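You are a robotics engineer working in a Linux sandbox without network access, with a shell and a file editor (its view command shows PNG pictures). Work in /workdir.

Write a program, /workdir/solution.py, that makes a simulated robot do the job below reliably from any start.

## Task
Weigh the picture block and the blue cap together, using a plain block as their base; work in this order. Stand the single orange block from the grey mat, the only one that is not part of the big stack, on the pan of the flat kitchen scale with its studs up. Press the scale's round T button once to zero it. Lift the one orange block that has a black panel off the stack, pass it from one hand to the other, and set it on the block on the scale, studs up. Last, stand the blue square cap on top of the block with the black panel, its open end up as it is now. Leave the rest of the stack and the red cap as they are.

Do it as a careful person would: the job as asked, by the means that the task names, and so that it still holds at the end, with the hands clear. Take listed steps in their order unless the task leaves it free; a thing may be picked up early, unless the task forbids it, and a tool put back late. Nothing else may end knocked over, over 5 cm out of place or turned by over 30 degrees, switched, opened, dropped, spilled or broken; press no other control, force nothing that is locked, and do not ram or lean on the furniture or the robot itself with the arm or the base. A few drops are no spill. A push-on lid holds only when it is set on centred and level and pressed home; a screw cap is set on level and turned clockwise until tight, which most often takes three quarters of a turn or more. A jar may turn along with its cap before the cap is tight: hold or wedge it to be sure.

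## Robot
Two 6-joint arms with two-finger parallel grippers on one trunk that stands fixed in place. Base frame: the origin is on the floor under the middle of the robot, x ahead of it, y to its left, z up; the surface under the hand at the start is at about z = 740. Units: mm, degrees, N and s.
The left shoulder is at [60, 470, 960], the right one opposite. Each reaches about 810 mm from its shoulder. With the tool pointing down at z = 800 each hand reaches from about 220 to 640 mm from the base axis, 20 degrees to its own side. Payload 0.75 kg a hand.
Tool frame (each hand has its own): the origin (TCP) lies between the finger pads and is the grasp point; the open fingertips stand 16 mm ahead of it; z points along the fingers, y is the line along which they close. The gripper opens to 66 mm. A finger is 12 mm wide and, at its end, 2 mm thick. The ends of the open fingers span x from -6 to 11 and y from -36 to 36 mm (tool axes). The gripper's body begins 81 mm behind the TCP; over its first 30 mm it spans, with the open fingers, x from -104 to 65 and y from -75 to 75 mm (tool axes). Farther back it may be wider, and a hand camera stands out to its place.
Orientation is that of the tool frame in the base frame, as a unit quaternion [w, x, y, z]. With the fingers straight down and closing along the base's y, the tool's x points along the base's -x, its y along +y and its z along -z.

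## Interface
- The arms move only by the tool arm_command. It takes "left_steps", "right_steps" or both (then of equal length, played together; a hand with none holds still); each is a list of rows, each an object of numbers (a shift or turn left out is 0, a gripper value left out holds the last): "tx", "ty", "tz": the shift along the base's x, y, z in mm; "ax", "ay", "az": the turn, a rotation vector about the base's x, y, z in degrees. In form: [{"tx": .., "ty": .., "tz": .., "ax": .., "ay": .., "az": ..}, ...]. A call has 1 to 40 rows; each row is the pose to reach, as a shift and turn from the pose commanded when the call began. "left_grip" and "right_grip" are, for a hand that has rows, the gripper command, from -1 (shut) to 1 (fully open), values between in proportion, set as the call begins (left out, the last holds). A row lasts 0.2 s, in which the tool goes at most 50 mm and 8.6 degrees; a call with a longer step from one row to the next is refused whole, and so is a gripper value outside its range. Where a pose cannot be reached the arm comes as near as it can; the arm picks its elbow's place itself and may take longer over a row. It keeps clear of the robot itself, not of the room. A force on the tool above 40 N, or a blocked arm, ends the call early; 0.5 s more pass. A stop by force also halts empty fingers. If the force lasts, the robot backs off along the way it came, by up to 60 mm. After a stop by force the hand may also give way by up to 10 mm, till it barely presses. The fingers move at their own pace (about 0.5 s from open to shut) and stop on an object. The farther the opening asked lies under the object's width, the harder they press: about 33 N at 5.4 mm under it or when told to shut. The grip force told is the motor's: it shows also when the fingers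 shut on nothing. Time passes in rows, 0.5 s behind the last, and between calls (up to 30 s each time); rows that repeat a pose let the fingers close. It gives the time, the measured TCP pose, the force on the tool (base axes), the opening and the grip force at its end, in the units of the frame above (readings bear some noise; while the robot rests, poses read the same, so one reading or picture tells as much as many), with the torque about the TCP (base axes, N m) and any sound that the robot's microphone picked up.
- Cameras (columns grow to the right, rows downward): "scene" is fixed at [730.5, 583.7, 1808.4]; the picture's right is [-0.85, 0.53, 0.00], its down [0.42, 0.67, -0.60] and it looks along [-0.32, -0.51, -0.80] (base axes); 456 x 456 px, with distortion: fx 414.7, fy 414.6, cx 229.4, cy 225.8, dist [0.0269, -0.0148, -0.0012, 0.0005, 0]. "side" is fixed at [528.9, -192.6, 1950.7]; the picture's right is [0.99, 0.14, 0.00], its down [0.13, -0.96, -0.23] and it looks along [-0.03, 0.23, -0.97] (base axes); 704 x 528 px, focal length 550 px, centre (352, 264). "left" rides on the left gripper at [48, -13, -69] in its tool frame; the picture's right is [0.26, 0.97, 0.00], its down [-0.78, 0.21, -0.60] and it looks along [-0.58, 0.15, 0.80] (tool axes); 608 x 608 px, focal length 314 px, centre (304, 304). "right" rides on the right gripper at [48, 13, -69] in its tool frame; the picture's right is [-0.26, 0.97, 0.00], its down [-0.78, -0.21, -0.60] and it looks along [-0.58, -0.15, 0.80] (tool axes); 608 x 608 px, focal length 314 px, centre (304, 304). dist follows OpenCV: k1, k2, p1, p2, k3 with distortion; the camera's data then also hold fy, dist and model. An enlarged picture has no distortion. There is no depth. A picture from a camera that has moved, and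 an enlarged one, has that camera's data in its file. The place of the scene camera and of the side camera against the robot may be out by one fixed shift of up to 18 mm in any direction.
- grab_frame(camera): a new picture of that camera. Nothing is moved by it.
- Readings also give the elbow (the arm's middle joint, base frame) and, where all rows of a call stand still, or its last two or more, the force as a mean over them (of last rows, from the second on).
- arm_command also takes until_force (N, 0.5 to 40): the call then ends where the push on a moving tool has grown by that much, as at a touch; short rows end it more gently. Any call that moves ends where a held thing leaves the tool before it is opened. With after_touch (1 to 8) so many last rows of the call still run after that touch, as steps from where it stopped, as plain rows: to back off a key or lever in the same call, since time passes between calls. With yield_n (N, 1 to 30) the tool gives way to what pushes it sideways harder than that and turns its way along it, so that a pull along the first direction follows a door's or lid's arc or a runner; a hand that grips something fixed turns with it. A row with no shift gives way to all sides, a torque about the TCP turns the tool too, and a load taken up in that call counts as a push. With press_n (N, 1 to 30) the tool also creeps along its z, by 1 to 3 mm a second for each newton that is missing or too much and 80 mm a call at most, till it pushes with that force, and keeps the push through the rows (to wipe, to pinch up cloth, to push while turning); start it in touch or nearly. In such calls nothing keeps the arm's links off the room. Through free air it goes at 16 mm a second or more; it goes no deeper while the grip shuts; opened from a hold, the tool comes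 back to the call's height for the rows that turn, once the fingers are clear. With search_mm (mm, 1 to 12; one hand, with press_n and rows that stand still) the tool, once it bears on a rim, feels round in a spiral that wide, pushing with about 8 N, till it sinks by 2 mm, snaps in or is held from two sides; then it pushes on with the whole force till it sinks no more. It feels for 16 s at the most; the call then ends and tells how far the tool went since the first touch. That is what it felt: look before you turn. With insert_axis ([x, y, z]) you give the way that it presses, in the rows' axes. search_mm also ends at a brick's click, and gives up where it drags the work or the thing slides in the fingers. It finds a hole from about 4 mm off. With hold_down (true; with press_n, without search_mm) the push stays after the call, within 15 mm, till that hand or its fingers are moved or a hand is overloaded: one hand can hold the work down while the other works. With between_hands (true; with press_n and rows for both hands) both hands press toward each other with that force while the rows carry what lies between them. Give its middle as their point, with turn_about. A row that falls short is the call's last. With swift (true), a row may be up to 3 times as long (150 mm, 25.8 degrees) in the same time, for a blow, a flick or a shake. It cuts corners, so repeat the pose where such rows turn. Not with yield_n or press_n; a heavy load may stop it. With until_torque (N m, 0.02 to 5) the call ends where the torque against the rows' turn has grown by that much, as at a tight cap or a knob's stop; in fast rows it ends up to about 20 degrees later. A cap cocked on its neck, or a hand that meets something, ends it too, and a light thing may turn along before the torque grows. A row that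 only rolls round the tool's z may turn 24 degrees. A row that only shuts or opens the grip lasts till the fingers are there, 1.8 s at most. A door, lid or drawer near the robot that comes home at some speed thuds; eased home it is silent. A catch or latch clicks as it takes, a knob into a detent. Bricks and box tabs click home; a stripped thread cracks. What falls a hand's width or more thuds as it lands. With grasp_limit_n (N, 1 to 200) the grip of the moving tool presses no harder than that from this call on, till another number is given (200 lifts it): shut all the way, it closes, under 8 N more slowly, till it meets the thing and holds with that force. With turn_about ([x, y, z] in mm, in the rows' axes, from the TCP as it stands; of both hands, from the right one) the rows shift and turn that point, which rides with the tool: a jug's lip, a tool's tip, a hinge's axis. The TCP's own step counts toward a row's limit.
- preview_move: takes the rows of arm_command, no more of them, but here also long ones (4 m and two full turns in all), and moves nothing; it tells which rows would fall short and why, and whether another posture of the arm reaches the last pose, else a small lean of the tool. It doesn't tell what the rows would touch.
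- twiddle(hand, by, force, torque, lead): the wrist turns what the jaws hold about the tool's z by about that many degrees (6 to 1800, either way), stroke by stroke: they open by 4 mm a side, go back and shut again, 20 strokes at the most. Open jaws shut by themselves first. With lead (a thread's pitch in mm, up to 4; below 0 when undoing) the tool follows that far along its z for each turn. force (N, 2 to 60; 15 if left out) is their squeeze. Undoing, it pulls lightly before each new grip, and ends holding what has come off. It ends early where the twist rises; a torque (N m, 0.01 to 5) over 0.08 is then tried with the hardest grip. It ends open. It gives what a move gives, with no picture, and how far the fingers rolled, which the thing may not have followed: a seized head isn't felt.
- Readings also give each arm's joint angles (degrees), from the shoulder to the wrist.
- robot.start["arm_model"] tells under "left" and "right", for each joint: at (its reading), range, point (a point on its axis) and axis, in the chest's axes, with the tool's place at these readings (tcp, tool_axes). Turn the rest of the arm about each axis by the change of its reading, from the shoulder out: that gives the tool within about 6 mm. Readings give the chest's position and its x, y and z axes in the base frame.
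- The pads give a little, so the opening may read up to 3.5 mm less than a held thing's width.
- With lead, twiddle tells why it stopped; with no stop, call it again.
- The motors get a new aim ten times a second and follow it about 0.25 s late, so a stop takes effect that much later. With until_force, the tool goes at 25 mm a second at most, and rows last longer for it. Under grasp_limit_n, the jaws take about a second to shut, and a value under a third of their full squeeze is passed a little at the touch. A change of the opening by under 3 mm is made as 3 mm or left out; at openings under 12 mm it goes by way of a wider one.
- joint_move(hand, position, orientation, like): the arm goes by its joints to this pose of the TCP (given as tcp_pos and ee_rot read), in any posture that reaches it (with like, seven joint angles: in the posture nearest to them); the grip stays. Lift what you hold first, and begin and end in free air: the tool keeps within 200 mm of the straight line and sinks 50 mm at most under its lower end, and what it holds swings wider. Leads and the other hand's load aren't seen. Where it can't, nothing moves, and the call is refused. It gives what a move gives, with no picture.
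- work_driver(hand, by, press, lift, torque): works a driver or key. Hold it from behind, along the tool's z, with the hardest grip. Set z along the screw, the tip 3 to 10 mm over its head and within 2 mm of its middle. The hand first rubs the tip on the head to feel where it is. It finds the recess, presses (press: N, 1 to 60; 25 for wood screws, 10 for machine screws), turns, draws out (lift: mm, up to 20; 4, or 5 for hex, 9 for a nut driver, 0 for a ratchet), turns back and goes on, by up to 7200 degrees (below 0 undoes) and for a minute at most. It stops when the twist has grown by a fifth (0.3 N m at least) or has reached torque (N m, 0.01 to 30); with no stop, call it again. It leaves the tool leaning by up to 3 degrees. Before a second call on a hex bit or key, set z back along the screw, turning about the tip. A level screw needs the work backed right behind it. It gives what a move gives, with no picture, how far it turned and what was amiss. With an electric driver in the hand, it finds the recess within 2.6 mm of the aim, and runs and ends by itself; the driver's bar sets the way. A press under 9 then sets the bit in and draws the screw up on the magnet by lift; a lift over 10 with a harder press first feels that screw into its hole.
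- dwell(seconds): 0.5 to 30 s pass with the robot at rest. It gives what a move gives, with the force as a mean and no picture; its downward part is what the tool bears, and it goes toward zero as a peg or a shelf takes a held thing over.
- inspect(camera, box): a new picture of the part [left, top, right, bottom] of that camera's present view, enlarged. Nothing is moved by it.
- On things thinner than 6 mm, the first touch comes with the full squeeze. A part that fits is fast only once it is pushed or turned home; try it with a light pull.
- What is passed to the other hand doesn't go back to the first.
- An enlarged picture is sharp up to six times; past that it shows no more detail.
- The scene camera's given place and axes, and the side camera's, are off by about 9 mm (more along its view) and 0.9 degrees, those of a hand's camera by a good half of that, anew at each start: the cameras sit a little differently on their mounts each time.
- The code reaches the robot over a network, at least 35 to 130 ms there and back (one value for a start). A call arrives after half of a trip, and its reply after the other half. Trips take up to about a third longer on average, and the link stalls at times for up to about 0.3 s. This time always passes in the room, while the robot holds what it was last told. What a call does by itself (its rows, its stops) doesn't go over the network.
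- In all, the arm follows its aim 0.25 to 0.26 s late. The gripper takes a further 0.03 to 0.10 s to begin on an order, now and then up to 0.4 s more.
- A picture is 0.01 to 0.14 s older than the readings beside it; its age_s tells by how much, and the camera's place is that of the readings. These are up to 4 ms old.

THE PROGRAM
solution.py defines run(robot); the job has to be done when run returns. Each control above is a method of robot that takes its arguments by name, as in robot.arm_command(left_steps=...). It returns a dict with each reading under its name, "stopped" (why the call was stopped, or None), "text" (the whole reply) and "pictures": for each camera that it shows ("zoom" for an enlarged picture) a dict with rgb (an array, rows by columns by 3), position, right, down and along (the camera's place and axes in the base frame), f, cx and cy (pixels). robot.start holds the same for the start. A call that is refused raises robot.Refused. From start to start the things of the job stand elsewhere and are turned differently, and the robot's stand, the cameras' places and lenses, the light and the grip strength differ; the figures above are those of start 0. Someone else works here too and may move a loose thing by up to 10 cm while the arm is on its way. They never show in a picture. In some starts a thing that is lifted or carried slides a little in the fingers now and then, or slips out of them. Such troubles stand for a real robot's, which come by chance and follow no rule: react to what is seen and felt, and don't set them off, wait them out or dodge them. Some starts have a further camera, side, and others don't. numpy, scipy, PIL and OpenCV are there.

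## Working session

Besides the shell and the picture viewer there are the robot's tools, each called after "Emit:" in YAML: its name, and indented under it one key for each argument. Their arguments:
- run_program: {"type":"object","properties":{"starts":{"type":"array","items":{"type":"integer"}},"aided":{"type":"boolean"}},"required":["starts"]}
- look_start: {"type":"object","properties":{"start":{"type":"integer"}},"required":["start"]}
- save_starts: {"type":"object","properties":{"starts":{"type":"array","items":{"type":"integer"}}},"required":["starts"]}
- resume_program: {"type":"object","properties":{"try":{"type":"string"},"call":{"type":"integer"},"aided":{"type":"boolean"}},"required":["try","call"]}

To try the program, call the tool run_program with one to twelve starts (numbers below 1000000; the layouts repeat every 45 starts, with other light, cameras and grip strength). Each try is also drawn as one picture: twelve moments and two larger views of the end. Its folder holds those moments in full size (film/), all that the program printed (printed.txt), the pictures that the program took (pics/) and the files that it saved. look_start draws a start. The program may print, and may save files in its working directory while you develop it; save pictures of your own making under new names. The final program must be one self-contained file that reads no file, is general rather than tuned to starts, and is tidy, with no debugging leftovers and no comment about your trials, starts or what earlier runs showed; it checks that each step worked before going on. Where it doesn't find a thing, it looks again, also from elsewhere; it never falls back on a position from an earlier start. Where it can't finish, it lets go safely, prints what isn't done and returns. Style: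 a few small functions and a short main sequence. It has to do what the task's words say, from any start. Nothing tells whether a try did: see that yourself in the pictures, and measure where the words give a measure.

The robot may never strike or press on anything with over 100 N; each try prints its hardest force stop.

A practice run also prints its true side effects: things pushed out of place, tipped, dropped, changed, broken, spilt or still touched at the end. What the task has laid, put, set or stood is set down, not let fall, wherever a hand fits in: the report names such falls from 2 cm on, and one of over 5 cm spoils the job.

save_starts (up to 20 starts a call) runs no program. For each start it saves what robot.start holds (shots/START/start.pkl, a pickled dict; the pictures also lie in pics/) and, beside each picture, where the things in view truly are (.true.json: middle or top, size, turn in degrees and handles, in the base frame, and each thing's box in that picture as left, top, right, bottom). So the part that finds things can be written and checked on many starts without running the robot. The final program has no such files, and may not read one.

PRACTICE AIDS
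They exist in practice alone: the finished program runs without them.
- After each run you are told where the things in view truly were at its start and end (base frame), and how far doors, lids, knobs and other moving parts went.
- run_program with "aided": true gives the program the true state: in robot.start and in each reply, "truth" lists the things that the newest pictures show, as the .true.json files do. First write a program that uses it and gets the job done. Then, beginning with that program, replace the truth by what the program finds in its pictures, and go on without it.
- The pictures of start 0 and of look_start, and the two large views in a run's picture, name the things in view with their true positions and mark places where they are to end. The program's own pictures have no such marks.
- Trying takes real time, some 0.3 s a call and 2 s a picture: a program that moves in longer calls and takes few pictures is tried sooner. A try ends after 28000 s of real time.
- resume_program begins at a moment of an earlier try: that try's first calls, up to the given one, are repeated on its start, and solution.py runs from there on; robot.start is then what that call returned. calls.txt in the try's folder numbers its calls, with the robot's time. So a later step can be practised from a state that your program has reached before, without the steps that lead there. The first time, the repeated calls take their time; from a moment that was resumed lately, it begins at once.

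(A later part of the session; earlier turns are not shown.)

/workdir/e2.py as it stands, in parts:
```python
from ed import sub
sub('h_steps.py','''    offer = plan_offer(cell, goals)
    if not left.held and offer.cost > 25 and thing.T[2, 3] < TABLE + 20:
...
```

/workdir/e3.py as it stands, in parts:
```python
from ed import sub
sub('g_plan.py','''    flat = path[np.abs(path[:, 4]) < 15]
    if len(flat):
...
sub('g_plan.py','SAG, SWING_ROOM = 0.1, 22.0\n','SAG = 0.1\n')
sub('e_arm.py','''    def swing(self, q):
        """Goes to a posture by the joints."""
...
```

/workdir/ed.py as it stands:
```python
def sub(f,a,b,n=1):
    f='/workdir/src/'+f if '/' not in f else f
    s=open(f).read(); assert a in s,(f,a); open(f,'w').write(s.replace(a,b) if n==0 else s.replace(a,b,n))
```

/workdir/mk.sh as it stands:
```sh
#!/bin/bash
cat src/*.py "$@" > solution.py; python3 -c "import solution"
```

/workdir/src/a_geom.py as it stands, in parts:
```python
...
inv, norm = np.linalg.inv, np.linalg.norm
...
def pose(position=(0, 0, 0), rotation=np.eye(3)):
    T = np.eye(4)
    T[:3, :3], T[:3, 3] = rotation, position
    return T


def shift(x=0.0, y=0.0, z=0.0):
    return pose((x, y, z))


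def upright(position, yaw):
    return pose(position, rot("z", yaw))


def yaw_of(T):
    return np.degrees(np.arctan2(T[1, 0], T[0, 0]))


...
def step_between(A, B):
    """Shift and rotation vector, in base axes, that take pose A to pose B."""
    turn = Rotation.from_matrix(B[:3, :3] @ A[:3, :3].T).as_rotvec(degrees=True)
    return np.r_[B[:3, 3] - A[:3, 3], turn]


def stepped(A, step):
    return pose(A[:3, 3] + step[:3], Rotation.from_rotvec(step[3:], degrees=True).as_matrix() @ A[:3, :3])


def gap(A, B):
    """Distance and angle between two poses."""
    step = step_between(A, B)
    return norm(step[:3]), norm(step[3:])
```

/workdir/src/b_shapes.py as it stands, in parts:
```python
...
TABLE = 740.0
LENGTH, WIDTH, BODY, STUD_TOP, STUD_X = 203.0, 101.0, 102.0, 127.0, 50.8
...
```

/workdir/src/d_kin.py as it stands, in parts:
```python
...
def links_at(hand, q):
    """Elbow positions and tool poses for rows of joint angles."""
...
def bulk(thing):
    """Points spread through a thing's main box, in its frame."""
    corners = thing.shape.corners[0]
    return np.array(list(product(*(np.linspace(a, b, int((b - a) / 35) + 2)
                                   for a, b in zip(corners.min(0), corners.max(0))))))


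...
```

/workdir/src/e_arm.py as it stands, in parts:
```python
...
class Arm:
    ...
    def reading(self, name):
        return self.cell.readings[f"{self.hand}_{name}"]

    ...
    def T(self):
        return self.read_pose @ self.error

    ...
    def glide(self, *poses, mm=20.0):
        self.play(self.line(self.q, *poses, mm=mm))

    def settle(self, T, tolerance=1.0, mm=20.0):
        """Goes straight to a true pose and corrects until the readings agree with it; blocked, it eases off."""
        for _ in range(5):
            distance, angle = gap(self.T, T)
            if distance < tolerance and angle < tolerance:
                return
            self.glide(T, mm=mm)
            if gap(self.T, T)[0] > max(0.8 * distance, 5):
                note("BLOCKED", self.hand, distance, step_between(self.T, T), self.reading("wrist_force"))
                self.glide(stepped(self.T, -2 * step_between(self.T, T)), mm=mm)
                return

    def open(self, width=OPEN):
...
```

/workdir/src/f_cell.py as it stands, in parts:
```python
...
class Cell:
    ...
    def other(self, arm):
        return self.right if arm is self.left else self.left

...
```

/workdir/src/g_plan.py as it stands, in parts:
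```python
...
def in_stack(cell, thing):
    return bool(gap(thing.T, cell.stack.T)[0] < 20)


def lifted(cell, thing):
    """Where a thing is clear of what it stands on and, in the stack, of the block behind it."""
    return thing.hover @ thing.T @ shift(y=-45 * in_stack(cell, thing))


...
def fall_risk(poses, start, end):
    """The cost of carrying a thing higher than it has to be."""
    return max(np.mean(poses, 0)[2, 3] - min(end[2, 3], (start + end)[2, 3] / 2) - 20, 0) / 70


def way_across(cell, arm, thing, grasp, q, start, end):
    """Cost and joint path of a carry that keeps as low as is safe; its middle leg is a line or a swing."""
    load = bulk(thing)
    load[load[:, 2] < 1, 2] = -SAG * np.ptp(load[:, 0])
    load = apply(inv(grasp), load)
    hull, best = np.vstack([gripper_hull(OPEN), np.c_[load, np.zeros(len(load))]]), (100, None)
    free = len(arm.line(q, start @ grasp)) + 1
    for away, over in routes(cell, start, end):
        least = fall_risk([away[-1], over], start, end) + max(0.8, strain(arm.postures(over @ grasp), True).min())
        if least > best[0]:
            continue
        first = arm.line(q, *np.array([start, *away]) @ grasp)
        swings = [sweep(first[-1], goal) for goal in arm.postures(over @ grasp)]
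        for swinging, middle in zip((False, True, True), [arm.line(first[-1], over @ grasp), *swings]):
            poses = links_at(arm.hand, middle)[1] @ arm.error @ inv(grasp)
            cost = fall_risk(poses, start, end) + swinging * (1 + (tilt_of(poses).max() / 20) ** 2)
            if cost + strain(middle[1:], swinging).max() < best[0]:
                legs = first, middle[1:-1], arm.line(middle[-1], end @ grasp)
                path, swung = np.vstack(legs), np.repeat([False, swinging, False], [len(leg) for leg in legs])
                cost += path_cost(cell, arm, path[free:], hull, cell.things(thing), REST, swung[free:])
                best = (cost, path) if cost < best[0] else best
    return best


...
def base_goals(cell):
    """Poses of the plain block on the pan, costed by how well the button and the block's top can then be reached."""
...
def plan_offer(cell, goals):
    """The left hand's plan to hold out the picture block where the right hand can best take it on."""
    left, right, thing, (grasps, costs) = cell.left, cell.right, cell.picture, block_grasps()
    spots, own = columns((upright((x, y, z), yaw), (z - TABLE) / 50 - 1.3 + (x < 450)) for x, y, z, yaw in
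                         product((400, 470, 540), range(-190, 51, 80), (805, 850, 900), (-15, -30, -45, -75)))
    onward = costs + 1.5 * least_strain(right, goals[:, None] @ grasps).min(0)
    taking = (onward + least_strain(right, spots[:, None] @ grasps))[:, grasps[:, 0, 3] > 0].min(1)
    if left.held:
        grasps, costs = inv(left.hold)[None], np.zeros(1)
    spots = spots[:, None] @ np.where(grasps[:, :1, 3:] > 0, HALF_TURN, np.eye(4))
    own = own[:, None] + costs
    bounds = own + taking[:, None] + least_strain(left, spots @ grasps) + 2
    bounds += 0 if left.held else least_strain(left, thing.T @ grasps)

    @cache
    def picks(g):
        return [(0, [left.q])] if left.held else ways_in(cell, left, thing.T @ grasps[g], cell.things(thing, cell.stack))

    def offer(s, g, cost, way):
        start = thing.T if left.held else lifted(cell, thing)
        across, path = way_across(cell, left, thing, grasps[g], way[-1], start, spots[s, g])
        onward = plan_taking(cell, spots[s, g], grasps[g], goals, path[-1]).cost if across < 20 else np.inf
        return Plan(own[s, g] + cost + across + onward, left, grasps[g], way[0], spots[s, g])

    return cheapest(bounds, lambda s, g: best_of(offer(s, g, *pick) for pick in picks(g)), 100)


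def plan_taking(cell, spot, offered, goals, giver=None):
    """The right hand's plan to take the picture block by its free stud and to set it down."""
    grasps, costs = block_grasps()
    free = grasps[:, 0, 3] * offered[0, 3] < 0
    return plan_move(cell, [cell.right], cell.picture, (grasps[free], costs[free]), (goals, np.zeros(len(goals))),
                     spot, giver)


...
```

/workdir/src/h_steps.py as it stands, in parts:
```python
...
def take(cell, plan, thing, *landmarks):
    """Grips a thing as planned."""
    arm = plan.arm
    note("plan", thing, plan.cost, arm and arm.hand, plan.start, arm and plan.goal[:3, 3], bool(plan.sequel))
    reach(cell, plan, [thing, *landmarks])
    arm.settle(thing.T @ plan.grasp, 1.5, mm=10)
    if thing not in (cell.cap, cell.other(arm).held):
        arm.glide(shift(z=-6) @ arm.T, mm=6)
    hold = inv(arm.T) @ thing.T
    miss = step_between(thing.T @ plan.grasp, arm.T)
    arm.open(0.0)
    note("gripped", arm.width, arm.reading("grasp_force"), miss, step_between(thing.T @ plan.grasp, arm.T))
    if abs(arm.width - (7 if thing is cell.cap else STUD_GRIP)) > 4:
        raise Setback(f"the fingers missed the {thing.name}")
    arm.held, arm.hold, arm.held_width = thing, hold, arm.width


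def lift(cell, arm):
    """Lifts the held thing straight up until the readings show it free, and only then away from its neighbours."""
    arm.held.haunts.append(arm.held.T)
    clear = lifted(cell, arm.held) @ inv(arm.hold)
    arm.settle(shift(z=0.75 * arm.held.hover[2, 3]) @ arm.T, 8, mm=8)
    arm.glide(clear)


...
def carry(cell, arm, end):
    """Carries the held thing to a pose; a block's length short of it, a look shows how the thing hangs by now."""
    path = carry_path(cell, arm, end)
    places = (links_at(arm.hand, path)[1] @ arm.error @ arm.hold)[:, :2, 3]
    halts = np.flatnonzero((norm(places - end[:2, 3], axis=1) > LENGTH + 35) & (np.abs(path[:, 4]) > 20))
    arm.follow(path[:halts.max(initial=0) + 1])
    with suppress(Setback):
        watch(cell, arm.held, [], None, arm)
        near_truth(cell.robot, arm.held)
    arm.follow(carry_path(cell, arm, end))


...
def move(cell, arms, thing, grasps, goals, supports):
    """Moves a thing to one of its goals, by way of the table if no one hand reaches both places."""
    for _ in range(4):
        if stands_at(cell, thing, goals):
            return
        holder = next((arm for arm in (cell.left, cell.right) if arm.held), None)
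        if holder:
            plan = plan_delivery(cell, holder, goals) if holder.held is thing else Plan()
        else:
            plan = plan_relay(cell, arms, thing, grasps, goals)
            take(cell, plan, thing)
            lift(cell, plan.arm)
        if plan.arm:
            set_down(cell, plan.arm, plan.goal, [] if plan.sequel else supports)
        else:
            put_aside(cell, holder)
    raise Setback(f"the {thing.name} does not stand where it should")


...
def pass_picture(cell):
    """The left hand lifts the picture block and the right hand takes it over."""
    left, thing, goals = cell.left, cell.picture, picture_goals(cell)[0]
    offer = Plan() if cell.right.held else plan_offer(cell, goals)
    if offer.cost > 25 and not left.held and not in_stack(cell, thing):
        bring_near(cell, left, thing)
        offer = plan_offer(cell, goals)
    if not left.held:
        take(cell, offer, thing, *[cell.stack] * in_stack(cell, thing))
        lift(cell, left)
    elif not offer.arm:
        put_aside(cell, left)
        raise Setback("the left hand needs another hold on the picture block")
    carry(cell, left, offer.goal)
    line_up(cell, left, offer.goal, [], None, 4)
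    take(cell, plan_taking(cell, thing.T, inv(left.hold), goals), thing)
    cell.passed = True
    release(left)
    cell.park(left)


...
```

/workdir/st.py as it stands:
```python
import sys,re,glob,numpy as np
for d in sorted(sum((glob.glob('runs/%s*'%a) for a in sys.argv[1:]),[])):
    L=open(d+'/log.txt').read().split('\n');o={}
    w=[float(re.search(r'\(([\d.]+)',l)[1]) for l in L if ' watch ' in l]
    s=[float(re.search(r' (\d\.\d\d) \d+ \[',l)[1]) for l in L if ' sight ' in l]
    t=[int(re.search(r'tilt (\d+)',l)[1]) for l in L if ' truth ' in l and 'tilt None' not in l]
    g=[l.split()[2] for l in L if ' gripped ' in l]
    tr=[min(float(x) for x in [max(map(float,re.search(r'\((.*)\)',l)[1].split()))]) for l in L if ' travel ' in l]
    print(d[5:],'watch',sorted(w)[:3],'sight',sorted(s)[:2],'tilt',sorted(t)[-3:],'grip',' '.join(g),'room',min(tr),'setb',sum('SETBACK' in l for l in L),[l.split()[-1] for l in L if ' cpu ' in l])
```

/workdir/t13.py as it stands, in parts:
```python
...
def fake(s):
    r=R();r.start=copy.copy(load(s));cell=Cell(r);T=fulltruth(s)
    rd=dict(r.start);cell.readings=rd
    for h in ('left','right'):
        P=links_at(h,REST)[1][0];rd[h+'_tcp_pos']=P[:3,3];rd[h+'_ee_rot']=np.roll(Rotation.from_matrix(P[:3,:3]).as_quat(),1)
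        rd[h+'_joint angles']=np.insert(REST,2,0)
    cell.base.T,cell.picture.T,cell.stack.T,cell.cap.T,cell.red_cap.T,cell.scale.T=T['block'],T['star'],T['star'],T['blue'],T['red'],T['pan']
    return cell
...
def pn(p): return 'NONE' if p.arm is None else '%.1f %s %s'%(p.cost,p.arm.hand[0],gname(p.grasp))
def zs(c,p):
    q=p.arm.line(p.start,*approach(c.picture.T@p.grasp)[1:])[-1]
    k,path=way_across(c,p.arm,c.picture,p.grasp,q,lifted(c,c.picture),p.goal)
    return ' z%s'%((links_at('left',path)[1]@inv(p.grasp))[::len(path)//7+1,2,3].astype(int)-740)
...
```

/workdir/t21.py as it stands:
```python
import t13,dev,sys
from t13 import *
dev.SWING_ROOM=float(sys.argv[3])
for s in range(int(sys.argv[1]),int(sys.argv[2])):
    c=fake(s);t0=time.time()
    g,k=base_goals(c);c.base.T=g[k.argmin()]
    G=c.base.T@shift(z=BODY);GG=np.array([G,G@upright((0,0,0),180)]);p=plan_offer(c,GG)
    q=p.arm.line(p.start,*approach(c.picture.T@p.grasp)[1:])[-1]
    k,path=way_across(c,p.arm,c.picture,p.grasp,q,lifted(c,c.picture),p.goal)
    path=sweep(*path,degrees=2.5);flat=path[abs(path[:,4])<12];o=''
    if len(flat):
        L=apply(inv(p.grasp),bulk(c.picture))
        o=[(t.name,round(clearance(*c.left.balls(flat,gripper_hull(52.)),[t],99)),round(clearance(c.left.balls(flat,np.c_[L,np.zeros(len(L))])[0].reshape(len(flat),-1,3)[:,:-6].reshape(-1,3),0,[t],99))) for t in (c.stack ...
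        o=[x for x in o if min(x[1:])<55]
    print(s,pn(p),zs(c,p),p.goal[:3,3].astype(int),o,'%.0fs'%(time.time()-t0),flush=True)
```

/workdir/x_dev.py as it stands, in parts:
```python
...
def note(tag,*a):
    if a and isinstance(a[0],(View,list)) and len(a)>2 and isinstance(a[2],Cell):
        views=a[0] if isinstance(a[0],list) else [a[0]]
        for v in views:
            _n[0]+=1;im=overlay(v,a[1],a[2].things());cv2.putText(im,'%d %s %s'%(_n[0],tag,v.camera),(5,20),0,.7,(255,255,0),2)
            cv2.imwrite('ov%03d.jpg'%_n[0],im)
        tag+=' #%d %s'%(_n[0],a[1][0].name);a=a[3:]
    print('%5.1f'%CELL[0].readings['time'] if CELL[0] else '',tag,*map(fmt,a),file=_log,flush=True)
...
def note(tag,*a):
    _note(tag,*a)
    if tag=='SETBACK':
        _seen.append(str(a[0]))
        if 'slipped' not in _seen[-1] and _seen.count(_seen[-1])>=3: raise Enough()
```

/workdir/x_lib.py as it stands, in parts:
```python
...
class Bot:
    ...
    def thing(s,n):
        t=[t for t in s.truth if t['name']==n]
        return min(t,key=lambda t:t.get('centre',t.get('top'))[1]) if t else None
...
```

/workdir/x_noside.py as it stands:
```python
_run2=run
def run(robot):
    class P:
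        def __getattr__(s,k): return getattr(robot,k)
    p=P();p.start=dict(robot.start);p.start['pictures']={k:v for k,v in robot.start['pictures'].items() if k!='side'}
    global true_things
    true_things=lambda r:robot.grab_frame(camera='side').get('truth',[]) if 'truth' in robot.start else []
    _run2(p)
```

View /workdir/runs/049_start25/film.png

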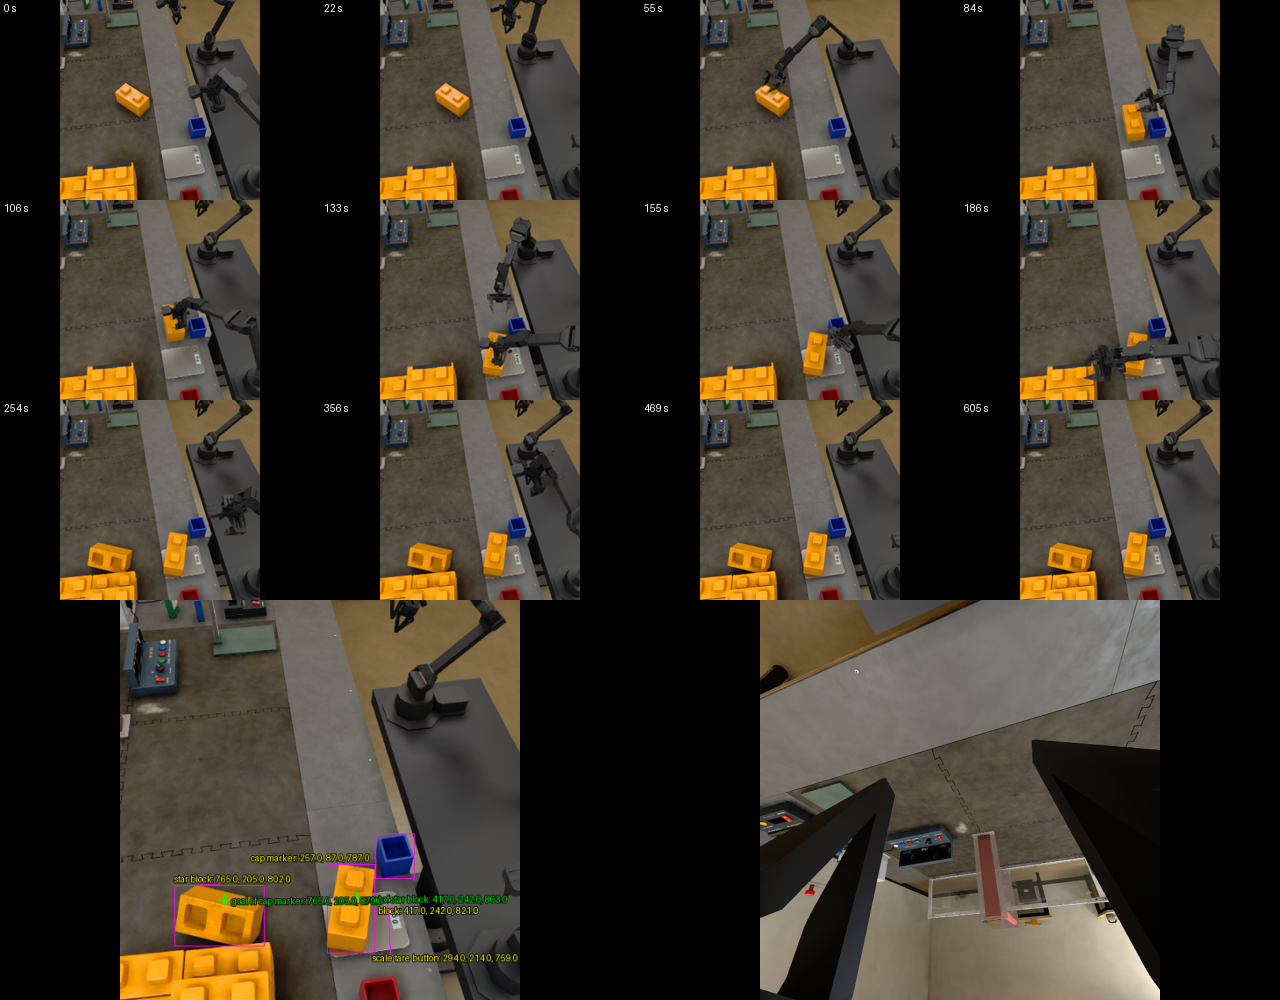

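```bash
cd /workdir && cat > e4.py <<'EOF'
from ed import sub
sub('g_plan.py','''def lifted(cell, thing):
    """Where a thing is clear of what it stands on and, in the stack, of the block behind it."""
    return thing.hover @ thing.T @ shift(y=-45 * in_stack(cell, thing))
''','''def drawn_out(cell, T):
    """A pose itself or, over the picture block's place in the stack, one that is clear of the block behind."""
    over_stack = norm(T[:2, 3] - cell.stack.T[:2, 3]) < 30
    return pose((cell.picture.hover @ cell.stack.T @ shift(y=-45))[:3, 3], T[:3, :3]) if over_stack else T
''')
sub('g_plan.py','''    load = bulk(thing)
''','''    start, load = drawn_out(cell, start), bulk(thing)
''')
sub('g_plan.py','start = thing.T if left.held else lifted(cell, thing)','start = thing.T if left.held else thing.hover @ thing.T')
sub('h_steps.py','''def lift(cell, arm):
    """Lifts the held thing straight up until the readings show it free, and only then away from its neighbours."""
    arm.held.haunts.append(arm.held.T)
    clear = lifted(cell, arm.held) @ inv(arm.hold)
    arm.settle(shift(z=0.75 * arm.held.hover[2, 3]) @ arm.T, 8, mm=8)
    arm.glide(clear)
''','''def lift(arm):
    """Lifts the held thing straight up until the readings show it free."""
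    arm.held.haunts.append(arm.held.T)
    arm.settle(arm.held.hover @ arm.T, 8, mm=8)
''')
sub('h_steps.py','lift(cell, plan.arm)','lift(plan.arm)')
sub('h_steps.py','lift(cell, left)','lift(left)')
EOF
python3 e4.py; sed -i 's/lifted(c,c.picture)/c.picture.hover@c.picture.T/' t13.py t21.py
cat > t22.py <<'EOF'
import t13,dev,sys
from t13 import *
W=float(sys.argv[1])
def fall_risk(poses,start,end): return max(np.mean(poses, 0)[2, 3] - min(end[2, 3], (start + end)[2, 3] / 2) - 20, 0) / W
dev.fall_risk=fall_risk
for s in map(int,sys.argv[2:]):
    c=fake(s);t0=time.time()
    g,k=base_goals(c);c.base.T=g[k.argmin()]
    G=c.base.T@shift(z=BODY);GG=np.array([G,G@upright((0,0,0),180)]);p=plan_offer(c,GG)
    print(W,s,'star',c.picture.T[:2,3],'base',G[:2,3].astype(int),pn(p),zs(c,p),p.goal[:3,3].astype(int),round(yaw_of(p.goal)),pn(plan_taking(c,p.goal,p.grasp,GG)),'%.0fs'%(time.time()-t0),flush=True)
EOF
(timeout 560 python3 t22.py 70 0 4 9 17 21 23 26 27 20 > /tmp/a1.txt & timeout 560 python3 t22.py 25 0 4 9 17 21 23 26 27 20 > /tmp/a2.txt; wait); cat /tmp/a1.txt /tmp/a2.txt | cut -c1-220
```

```text
70.0 0 star [744. 233.] base [398 -30] 8.2 l a70u  z[159 226 204 171 126  75] [ 540 -110  805] -75 1.9 r s30u 19s
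70.0 4 star [694. 183.] base [ 358 -105] 8.3 l a70u  z[159 240 264 268 253 201] [470 -30 805] -75 1.6 r s30u 27s
70.0 9 star [694. 183.] base [358  -2] 8.8 l a70u  z[159 242 274 284 269 235  92] [540 -30 805] -75 1.9 r s45u 32s
70.0 17 star [694. 183.] base [358 -16] 8.8 l a70u  z[159 242 274 284 269 235  92] [540 -30 805] -75 1.9 r s45u 32s
70.0 21 star [694. 183.] base [358  97] 8.4 l a70u  z[159 228 228 228 201  92] [ 470 -110  805] -30 3.2 r s60u 22s
70.0 23 star [694. 183.] base [ 358 -113] 8.7 l a70u  z[159 228 228 228 201 119] [540 -30 805] -30 2.9 r s60u 30s
70.0 26 star [744. 233.] base [408 -43] 8.9 l a70u  z[159 227 216 195 165 130] [540 -30 850] -75 1.8 r s45u 27s
70.0 27 star [744. 233.] base [398  50] 9.3 l a70u  z[159 227 216 195 165 130] [540 -30 850] -75 2.1 r s45u 27s
70.0 20 star [744. 233.] base [398  95] 9.0 l a70u  z[159 229 226 206 169 120] [ 540 -110  850] -75 2.5 r s45u 32s
25.0 0 star [744. 233.] base [398 -30] 10.0 l a70u  z[159 229 226 206 169 120] [ 540 -110  850] -75 1.7 r s45u 40s
25.0 4 star [694. 183.] base [ 358 -105] 9.4 l a70u  z[159 228 205 169 133 110] [ 540 -110  850] -30 2.3 r s45d 39s
25.0 9 star [694. 183.] base [358  -2] 9.7 l a70u  z[159 228 223 205 175 136] [ 540 -110  850] -75 1.7 r s45u 44s
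25.0 17 star [694. 183.] base [358 -16] 9.6 l a70u  z[159 228 223 205 175 136] [ 540 -110  850] -75 1.7 r s45u 44s
25.0 21 star [694. 183.] base [358  97] 9.5 l a70u  z[159 225 203 176 148 120] [ 470 -110  850] -75 2.1 r s45u 35s
25.0 23 star [694. 183.] base [ 358 -113] 8.8 l a70u  z[159 228 205 169 133 110] [ 540 -110  850] -30 2.3 r s45d 37s
25.0 26 star [744. 233.] base [408 -43] 10.3 l a70u  z[159 227 216 195 165 130] [540 -30 850] -75 1.8 r s45u 40s
25.0 27 star [744. 233.] base [398  50] 10.4 l a70u  z[159 228 210 180 147 110] [ 470 -190  850] -45 3.0 r s60u 40s
25.0 20 star [744. 233.] base [398  95] 9.8 l a70u  z[159 228 209 179 149 119] [ 540 -110  850] -30 3.6 r s60u 32s
```

```bash
cd /workdir && grep -B2 -A2 "BLOCKED" runs/049*/log.txt | cut -c10-200; grep -h "gripped" runs/049*/log.txt | awk '$3>30' | cut -c1-120
```

```text
start115/log.txt-141.6 locate scale (0.92 0.92 0.92 0.92 0.92 0.92 0.92)
start115/log.txt-141.6 sight #41 scale 0.92 99 [-0.5  0.5  2.   0.5 -0.7  0.5]
start115/log.txt:143.4 BLOCKED left 2.19 [ 0.9 -3.1  4.  -0.9 -0.4 -0.1] (-4.40 7.00 1.60)
start115/log.txt-149.5 press [ 0.1 -1.5  8.1 -0.6 -0.3 -0.3] (2.50 -3.40 5.60) False
start115/log.txt-150.3 press [ 0.  -1.5  5.3 -0.6 -0.3 -0.3] (2.50 -1.30 6.20) False

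start115/log.txt-208.5 locate picture block (0.99)
start115/log.txt-208.5 sight #53 picture block 0.99 99 [ 2.  -3.7 -6.8 -2.1  3.1  2.9]
start115/log.txt:210.9 BLOCKED right 6.78 [ 2.1 -0.3  6.3  0.  -1.  -0.5] (17.70 5.20 -6.50)
start115/log.txt-211.7 locate picture block (1.00)
start115/log.txt-211.7 sight #54 picture block 1.00 99 [-0.7 -0.  -0.1  0.3 -0.2  0.1]

start115/log.txt-241.4 watch #59 picture block (0.85 0.95 0.79) [  7.6 -10.7  -7.9  -5.2  -1.2  -1.4] 6.75
start115/log.txt-241.4 truth picture block (423.00 235.00 978.00) 169.00 tilt 6 | est [425.1 227.2 980.4] -101.39 6.75
start115/log.txt:246.1 BLOCKED right 3.86 [-2.   1.3 -6.  -0.4 -0.   0.2] (-12.10 -19.00 1.50)
start115/log.txt-246.9 locate picture block (0.93)
start115/log.txt-246.9 watch #62 picture block (0.93 0.95 0.79) [-4.8  2.5  5.1  0.3  0.6  1.2] 1.27

start4/log.txt-136.4 locate picture block (0.93 0.93 0.93 0.93 0.93 0.93 0.93)
start4/log.txt-136.4 sight #27 picture block 0.93 99 [-1.6 -1.3  0.7  0.2 -0.2 -0.3]
start4/log.txt:138.2 BLOCKED left 2.88 [-0.5 -2.  -4.7  0.3  0.6 -0.4] (-11.50 9.40 0.50)
start4/log.txt-143.9 gripped 53.40 24.70 [ 0.  -0.5 -5.6 -0.2 -0.5 -0.3] [ 0.1 -0.6 -5.5 -0.4 -0.3 -0.2]
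start4/log.txt-148.5 carry 5.89 [ -39.3   30.6   66.5 -114.8  -38.3  -74.6] [ -54.    35.1   93.8  -55.7  -27.9 -136.9] 22.73 z [231 231 231 231 148  64]

start70/log.txt-418.1 watch #98 blue cap (0.83 0.86 0.82 0.73) [-0.2  1.1 -1.   0.2 -0.  -0.1] 0.29
start70/log.txt-418.1 truth blue cap (418.00 241.00 1055.00) -175.00 tilt 0 | est [ 413.4  243.4 1057.2] 5.24 0.29
start70/log.txt:421.2 BLOCKED left 3.46 [-0.  -1.8 -5.   0.3  0.8  0.1] (8.90 -6.30 0.70)
start70/log.txt-422.0 locate blue cap (0.85)
start70/log.txt-422.0 watch #101 blue cap (0.85 0.86 0.81 0.64) [ 0.6 -1.1  1.4 -0.7 -0.3  0.1] 2.74
 48.8 gripped 53.00 32.80 [ 1.5 -0.5 -2.9  0.5 -0.2  0. ] [ 2.8 -0.5 -2.7  0.4 -0.6  0.1]
158.0 gripped 52.70 33.00 [ 0.7 -2.4 -3.   0.1 -0.   0.4] [ 0.7 -2.4 -3.3 -0.  -0.   0.3]
207.5 gripped 52.70 32.90 [ 0.4 -1.4 -3.8 -0.2 -0.5  0.1] [ 1.5 -0.9 -3.8 -0.7 -0.5  0.2]
244.7 gripped 53.00 33.50 [-0.3 -1.1 -4.9  0.1  0.2  0.2] [ 0.  -2.  -4.6 -0.2 -0.2  0. ]
265.4 gripped 51.80 32.90 [-0.3 -0.3 -1.  -0.4  0.4 -0.1] [-1.   0.7 -1.2 -0.4  0.4 -0.1]
 51.0 gripped 53.00 33.00 [-0.5  0.1 -5.8 -0.1 -0.2 -0.1] [-0.5 -0.2 -6.2 -0.1 -0.1 -0.2]
 97.5 gripped 53.00 32.70 [-0.8 -1.2 -4.1 -0.2 -0.3  0.4] [-0.7 -1.5 -5.  -0.4 -0.4  0.3]
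179.7 gripped 53.00 32.90 [ 0.3  0.1 -5.1 -0.4 -0.6 -0.1] [ 0.3  0.2 -5.1 -0.6 -0.6 -0.1]
217.9 gripped 52.20 33.30 [-0.4 -1.2 -0.3  0.1 -0.2 -0.2] [-0.3 -1.5 -1.8  0.2 -0.2 -0.5]
 44.9 gripped 53.10 32.90 [ 0.1 -0.5 -6.4 -0.2 -0.  -0.2] [ 0.2 -0.6 -6.4 -0.   0.  -0.3]
148.3 gripped 52.50 33.00 [ 1.5  0.1 -2.9 -0.3 -0.  -0.3] [ 1.7  0.9 -3.5 -0.5 -0.2  0. ]
188.3 gripped 52.10 33.00 [-0.7  0.4 -0.4  0.2  0.4 -0.1] [ 0.7 -0.1 -0.2 -0.2  0.5 -0.1]
 74.2 gripped 53.00 26.10 [ 1.2 -0.2 -4.5 -0.  -0.4  0.3] [ 1.8  0.7 -4.3 -0.1 -0.8  0.1]
178.7 gripped 53.40 26.30 [ 1.3 -0.8 -4.5 -0.1 -0.3 -0.2] [ 1.7 -0.4 -4.9 -0.3 -0.3 -0.2]
210.1 gripped 51.00 26.20 [ 0.1 -0.5  0.8  0.4 -0.2  0.3] [ 0.7 -0.4  1.7  0.5 -0.2  0.3]
 54.8 gripped 52.20 29.50 [ 1.4 -0.5 -1.1  0.3 -1.   0.2] [ 0.6 -0.  -1.8  0.1 -1.   0.5]
109.5 gripped 53.40 28.90 [-0.3  0.2 -5.5 -0.5 -0.6 -0.2] [-0.2  0.4 -6.  -0.3 -0.6 -0.1]
192.2 gripped 53.10 28.80 [ 0.7  0.3 -5.1 -0.2 -0.5  0.3] [ 0.7  0.1 -5.5 -0.3 -0.5  0.1]
 44.8 gripped 52.60 20.70 [ 0.9  2.9 -2.9 -0.1 -0.5  0.2] [ 1.1  2.6 -3.6 -0.2 -0.5  0.2]
139.5 gripped 52.60 20.60 [-0.   2.  -4.  -0.2  0.   0.1] [ 0.1  2.6 -4.2 -0.  -0.   0.2]
176.9 gripped 52.20 21.00 [ 0.7 -0.2  0.  -0.1 -0.  -0.3] [ 0.5 -0.2  0.4 -0.1 -0.2 -0.5]
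 41.9 gripped 52.80 25.10 [ 1.4  0.2 -4.6  0.5 -0.3  0. ] [ 1.7 -0.4 -5.   0.4 -0.3  0. ]
143.9 gripped 53.40 24.70 [ 0.  -0.5 -5.6 -0.2 -0.5 -0.3] [ 0.1 -0.6 -5.5 -0.4 -0.3 -0.2]
173.6 gripped 51.90 24.90 [-0.3 -0.8 -0.5  0.2 -0.2 -0.3] [ 1.1 -1.1 -0.6  0.  -0.4 -0.5]
 52.6 gripped 52.60 30.70 [-0.  -0.5 -4.4  0.   0.1 -0.3] [ 0.7 -1.3 -5.4  0.1 -0.1 -0.3]
 94.4 gripped 53.30 31.10 [ 0.6  1.7 -2.5  0.2 -0.3  0.3] [ 1.4  1.4 -2.3  0.5 -0.3  0.1]
145.3 gripped 52.20 31.00 [ 0.2 -1.1 -2.8 -0.3 -0.4 -0.1] [ 0.1 -0.8 -3.4 -0.3 -0.3  0.1]
236.6 gripped 53.30 30.80 [-1.7  1.7 -4.4 -0.2 -0.2  0.3] [-1.5  1.1 -5.  -0.2 -0.3  0.1]
290.5 gripped 50.00 31.40 [ 1.  -0.3  3.9 -0.9 -1.  -0.1] [ 0.5 -0.8  3.9 -0.8 -1.3 -0.5]
321.2 gripped 51.50 30.90 [ 1.5  0.3  1.   0.2  0.1 -0.2] [ 2.   1.2  2.4  0.3 -0.4 -0.1]
```

```bash
cd /workdir && cat > e5.py <<'EOF'
from ed import sub
sub('e_arm.py','''        for _ in range(5):
            distance, angle = gap(self.T, T)
            if distance < tolerance and angle < tolerance:
                return
            self.glide(T, mm=mm)
            if gap(self.T, T)[0] > max(0.8 * distance, 5):
                note("BLOCKED", self.hand, distance, step_between(self.T, T), self.reading("wrist_force"))
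                self.glide(stepped(self.T, -2 * step_between(self.T, T)), mm=mm)
                return
''','''        stalls = 0
        for _ in range(5):
            before, (distance, angle) = self.T, gap(self.T, T)
            if distance < tolerance and angle < tolerance:
                return
            self.glide(T, mm=mm)
            stalls += distance > 5 and gap(before, self.T)[0] < distance / 4
            if stalls == 2:
                note("BLOCKED", self.hand, distance, step_between(self.T, T), self.reading("wrist_force"))
                self.glide(stepped(self.T, -3 * step_between(self.T, T)), mm=mm)
                return
''')
sub('h_steps.py','''    if thing not in (cell.cap, cell.other(arm).held):
        arm.glide(shift(z=-6) @ arm.T, mm=6)
''','''    if thing is not cell.cap:
        arm.glide(shift(z=-3 if cell.other(arm).held else -6) @ thing.T @ plan.grasp, mm=6)
''')
sub('g_plan.py','- 20, 0) / 70','- 20, 0) / 35')
sub('g_plan.py','(z - TABLE) / 50 - 1.3 + (x < 450)','(z - 805) / 35 + (x < 450)')
sub('h_steps.py','''    places = (links_at(arm.hand, path)[1] @ arm.error @ arm.hold)[:, :2, 3]
    halts = np.flatnonzero((norm(places - end[:2, 3], axis=1) > LENGTH + 35) & (np.abs(path[:, 4]) > 20))
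''','''    off = (links_at(arm.hand, path)[1] @ arm.error @ arm.hold)[:, :3, 3] - end[:3, 3]
    halts = np.flatnonzero((norm(off[:, :2], axis=1) > LENGTH + 35) & (off[:, 2] < 60) & (np.abs(path[:, 4]) > 20))
''')
sub('h_steps.py','''"""Carries the held thing to a pose; a block's length short of it, a look shows how the thing hangs by now."""''','''"""Carries the held thing to a pose; well short of it, and not high up, a look shows how the thing hangs."""''')
EOF
python3 e5.py; ./mk.sh x_dev.py
```

```text
(no output)
```

Emit:
run_program:
  starts: [25,12,0,49,54,19,24,66]
  aided: true

```text
start 25: the program ran to its end; ended at 416 s after 389 calls; force stops 0; side effects: none; picture: runs/050_start25/film.png
truly, at the start (base frame, mm): block middle [619.0, -177.0, 803.0], turned -137.0 degrees; scale pan top [398.0, 267.0, 758.0], turned -90.0 degrees; scale tare button middle [294.0, 212.0, 759.0], slid to -0.0 (shut 0.0, open 2.0); star block middle [744.0, 383.0, 962.0], turned -93.0 degrees; cap marker middle [257.0, 87.0, 787.0], turned -178.0 degrees
truly, at the end (base frame, mm): block middle [408.0, 240.0, 821.0], turned 171.0 degrees; scale tare button middle [294.0, 212.0, 759.0], slid to -0.0 (shut 0.0, open 2.0); star block middle [406.0, 239.0, 923.0], turned 171.0 degrees; cap marker middle [405.0, 239.0, 1034.0], turned -172.0 degrees
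truly, parts that move: scale tare button slides from 0 (shut) to 2 (open) mm: -0 at the start, -0 to 2 on the way, -0 at the end
Setback: the picture block slipped out of the left hand
Setback: the picture block slipped out of the left hand

start 12: the program ran to its end; ended at 269 s after 250 calls; force stops 0; side effects: none; picture: runs/050_start12/film.png
truly, at the start (base frame, mm): block middle [666.0, -207.0, 803.0], turned 88.0 degrees; scale pan top [316.0, 50.0, 758.0], turned -90.0 degrees; star block middle [744.0, 283.0, 962.0], turned -93.0 degrees; cap marker middle [306.0, -272.0, 787.0], turned 85.0 degrees; cap marker middle [308.0, 270.0, 787.0], turned -90.0 degrees
truly, at the end (base frame, mm): block middle [329.0, 62.0, 821.0], turned 40.0 degrees; scale tare button middle [212.0, -5.0, 759.0], slid to -0.0 (shut 0.0, open 2.0); star block middle [331.0, 61.0, 923.0], turned -140.0 degrees; cap marker middle [329.0, 60.0, 1034.0], turned 40.0 degrees
truly, parts that move: scale tare button slides from 0 (shut) to 2 (open) mm: -0 at the start, -0 to 2 on the way, -0 at the end

start 0: the program ran to its end; ended at 325 s after 316 calls; force stops 0; side effects: none; picture: runs/050_start0/film.png
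truly, at the start (base frame, mm): block middle [675.0, -210.0, 803.0], turned 135.0 degrees; scale pan top [398.0, -30.0, 758.0], turned -90.0 degrees; scale tare button middle [294.0, -85.0, 759.0], slid to -0.0 (shut 0.0, open 2.0); star block middle [744.0, 233.0, 962.0], turned -93.0 degrees; cap marker middle [350.0, -236.0, 787.0], turned 116.0 degrees
truly, at the end (base frame, mm): block middle [400.0, -32.0, 821.0], turned -170.0 degrees; scale tare button middle [294.0, -85.0, 759.0], slid to -0.0 (shut 0.0, open 2.0); star block middle [401.0, -34.0, 923.0], turned -170.0 degrees; cap marker middle [399.0, -35.0, 1034.0], turned 85.0 degrees
truly, parts that move: scale tare button slides from 0 (shut) to 2 (open) mm: -0 at the start, -0 to 2 on the way, -0 at the end
Setback: the plain block slipped out of the right hand

start 49: the program ran to its end; ended at 354 s after 307 calls; force stops 0; side effects: none; picture: runs/050_start49/film.png
truly, at the start (base frame, mm): block middle [561.0, -322.0, 803.0], turned -10.0 degrees; scale pan top [348.0, -105.0, 758.0], turned -90.0 degrees; scale tare button middle [244.0, -160.0, 759.0], slid to -0.0 (shut 0.0, open 2.0); star block middle [694.0, 183.0, 962.0], turned -93.0 degrees; cap marker middle [382.0, -435.0, 787.0], turned 63.0 degrees
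truly, at the end (base frame, mm): block middle [354.0, -106.0, 821.0], turned 20.0 degrees; scale tare button middle [244.0, -160.0, 759.0], slid to -0.0 (shut 0.0, open 2.0); star block middle [352.0, -108.0, 923.0], turned -160.0 degrees; cap marker middle [350.0, -109.0, 1034.0], turned 80.0 degrees
truly, parts that move: scale tare button slides from 0 (shut) to 2 (open) mm: -0 at the start, -0 to 2 on the way, -0 at the end
Setback: the plain block slipped out of the right hand
Setback: the plain block slipped out of the right hand

start 54: the program ran to its end; ended at 322 s after 258 calls; force stops 0; side effects: none; picture: runs/050_start54/film.png
truly, at the start (base frame, mm): block middle [663.0, -336.0, 803.0], turned 27.0 degrees; scale pan top [348.0, -2.0, 758.0], turned -90.0 degrees; scale tare button middle [244.0, -57.0, 759.0], slid to -0.0 (shut 0.0, open 2.0); star block middle [694.0, 183.0, 962.0], turned -93.0 degrees; cap marker middle [295.0, -357.0, 787.0], turned -24.0 degrees
truly, at the end (base frame, mm): block middle [355.0, -1.0, 821.0], turned 20.0 degrees; scale tare button middle [244.0, -57.0, 759.0], slid to -0.0 (shut 0.0, open 2.0); star block middle [353.0, 0.0, 923.0], turned -160.0 degrees; cap marker middle [352.0, -3.0, 1034.0], turned 82.0 degrees
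truly, parts that move: scale tare button slides from 0 (shut) to 2 (open) mm: -0 at the start, -0 to 2 on the way, -0 at the end

start 19: the program ran to its end; ended at 375 s after 326 calls; force stops 0; side effects: none; picture: runs/050_start19/film.png
truly, at the start (base frame, mm): block middle [628.0, -187.0, 803.0], turned -22.0 degrees; scale pan top [357.0, 150.0, 758.0], turned -90.0 degrees; scale tare button middle [253.0, 95.0, 759.0], slid to -0.0 (shut 0.0, open 2.0); star block middle [744.0, 383.0, 962.0], turned -93.0 degrees; cap marker middle [314.0, -216.0, 787.0], turned 175.0 degrees
truly, at the end (base frame, mm): block middle [366.0, 148.0, 821.0], turned 30.0 degrees; scale tare button middle [253.0, 95.0, 759.0], slid to -0.0 (shut 0.0, open 2.0); star block middle [366.0, 147.0, 923.0], turned -150.0 degrees; cap marker middle [365.0, 148.0, 1034.0], turned -105.0 degrees
truly, parts that move: scale tare button slides from 0 (shut) to 2 (open) mm: -0 at the start, -0 to 2 on the way, -0 at the end

start 24: the program ran to its end; ended at 311 s after 257 calls; force stops 0; side effects: none; picture: runs/050_start24/film.png
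truly, at the start (base frame, mm): block middle [641.0, -268.0, 803.0], turned 84.0 degrees; scale pan top [398.0, 88.0, 758.0], turned -90.0 degrees; scale tare button middle [294.0, 33.0, 759.0], slid to -0.0 (shut 0.0, open 2.0); star block middle [744.0, 233.0, 962.0], turned -93.0 degrees; cap marker middle [282.0, -115.0, 787.0], turned -92.0 degrees; cap marker middle [390.0, 308.0, 787.0], turned -90.0 degrees
truly, at the end (base frame, mm): block middle [397.0, 89.0, 821.0], turned -170.0 degrees; scale tare button middle [294.0, 33.0, 759.0], slid to -0.0 (shut 0.0, open 2.0); star block middle [400.0, 87.0, 923.0], turned -170.0 degrees; cap marker middle [399.0, 89.0, 1034.0], turned -79.0 degrees
truly, parts that move: scale tare button slides from 0 (shut) to 2 (open) mm: -0 at the start, -0 to 2 on the way, -0 at the end

start 66: the program ran to its end; ended at 337 s after 261 calls; force stops 0; side effects: none; picture: runs/050_start66/film.png
truly, at the start (base frame, mm): block middle [680.0, -289.0, 803.0], turned 105.0 degrees; scale pan top [348.0, 97.0, 758.0], turned -90.0 degrees; scale tare button middle [244.0, 42.0, 759.0], slid to -0.0 (shut 0.0, open 2.0); star block middle [694.0, 183.0, 962.0], turned -93.0 degrees; cap marker middle [292.0, -230.0, 787.0], turned -63.0 degrees; cap marker middle [340.0, 317.0, 787.0], turned -90.0 degrees
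truly, at the end (base frame, mm): block middle [358.0, 97.0, 821.0], turned -170.0 degrees; scale tare button middle [244.0, 42.0, 759.0], slid to -0.0 (shut 0.0, open 2.0); star block middle [357.0, 95.0, 923.0], turned -170.0 degrees; cap marker middle [355.0, 95.0, 1034.0], turned -96.0 degrees
truly, parts that move: scale tare button slides from 0 (shut) to 2 (open) mm: -0 at the start, -0 to 2 on the way, -0 at the end
```

```bash
cd /workdir; python3 st.py 050 | cut -c1-220; grep "BLOCKED\|REFUSED" runs/050*/log.txt | cut -c1-200; grep -h -A1 " lost " runs/050*/log.txt | cut -c1-200;  grep -h "cpu" runs/050*/log.txt; ./mk.sh x_dev.py x_noside.py
```

```text
050_start0 watch [0.85, 0.86, 0.92] sight [0.82, 0.88] tilt [3, 5, 8] grip 51.50 53.30 53.30 52.70 7.10 room 35.0 setb 1 ['68.91']
050_start12 watch [0.86, 0.88, 0.89] sight [0.79, 0.81] tilt [4, 4, 4] grip 53.10 52.70 51.90 7.10 room 35.0 setb 0 ['41.24']
050_start19 watch [0.84, 0.89, 0.89] sight [0.88, 0.92] tilt [3, 5, 6] grip 53.00 53.00 52.60 7.00 7.00 room 35.0 setb 0 ['100.59']
050_start24 watch [0.87, 0.88, 0.92] sight [0.84, 0.87] tilt [5, 7, 7] grip 53.10 52.20 53.10 7.00 room 35.0 setb 0 ['73.00']
050_start25 watch [0.8, 0.81, 0.83] sight [0.87, 0.9] tilt [4, 4, 7] grip 53.10 53.10 52.80 53.10 52.50 52.20 7.20 room 33.43 setb 2 ['74.00']
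050_start49 watch [0.83, 0.86, 0.87] sight [0.86, 0.88] tilt [3, 7, 9] grip 51.70 53.00 52.10 53.00 53.20 7.20 room 35.0 setb 2 ['88.73']
050_start54 watch [0.68, 0.7, 0.72] sight [0.79, 0.86] tilt [3, 5, 10] grip 53.10 53.10 53.10 7.20 room 35.0 setb 0 ['81.65']
050_start66 watch [0.83, 0.87, 0.93] sight [0.68, 0.78] tilt [2, 3, 8] grip 53.50 52.60 53.30 7.20 room 35.0 setb 0 ['96.67']
 50.7 lost plain block [ 619.5 -155.3  812.6] 0.00 51.50 stopped in row 1 (right hand): the held thing left the tool; the commanded pose is now the measured one
 50.7 SETBACK the plain block slipped out of the right hand ((block (601.00 -177.00 803.00) 144.00 0) (star block (744.00 233.00 962.00) -93.00 0) (cap marker (350.00 -236.00 787.00) 116.00 0) (scale 
--
206.4 lost picture block [593.2 -58.2 835.3] 0.00 52.80 stopped (left hand): the held thing left the tool; the commanded pose is now the measured one
206.4 SETBACK the picture block slipped out of the left hand ((block (408.00 241.00 821.00) 171.00 0) (star block (565.00 -54.00 803.00) -146.00 0) (cap marker (257.00 87.00 787.00) -178.00 0) (scale 
--
246.5 lost picture block [557.  -46.3 816.6] 0.00 53.10 stopped in row 5 (left hand): the held thing left the tool; the commanded pose is now the measured one
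246.5 SETBACK the picture block slipped out of the left hand ((block (408.00 241.00 821.00) 171.00 0) (star block (553.00 -28.00 803.00) -143.00 0) (cap marker (257.00 87.00 787.00) -178.00 0) (scale 
--
 45.8 lost plain block [ 556.8 -321.7  789.8] 0.00 51.70 stopped in row 7 (right hand): the held thing left the tool; the commanded pose is now the measured one
 45.8 SETBACK the plain block slipped out of the right hand ((block (553.00 -338.00 803.00) -5.00 0) (star block (694.00 183.00 962.00) -93.00 0) (cap marker (382.00 -435.00 787.00) 63.00 0) (scale (3
--
 73.9 lost plain block [ 548.9 -334.4  791.1] 0.00 53.00 stopped in row 1 (right hand): the held thing left the tool; the commanded pose is now the measured one
 73.9 SETBACK the plain block slipped out of the right hand ((block (547.00 -356.00 803.00) -1.00 0) (star block (694.00 183.00 962.00) -93.00 0) (cap marker (382.00 -435.00 787.00) 63.00 0) (scale (3
324.1 cpu 68.91
268.9 cpu 41.24
374.0 cpu 100.59
310.4 cpu 73.00
415.2 cpu 74.00
352.8 cpu 88.73
320.7 cpu 81.65
336.4 cpu 96.67
```

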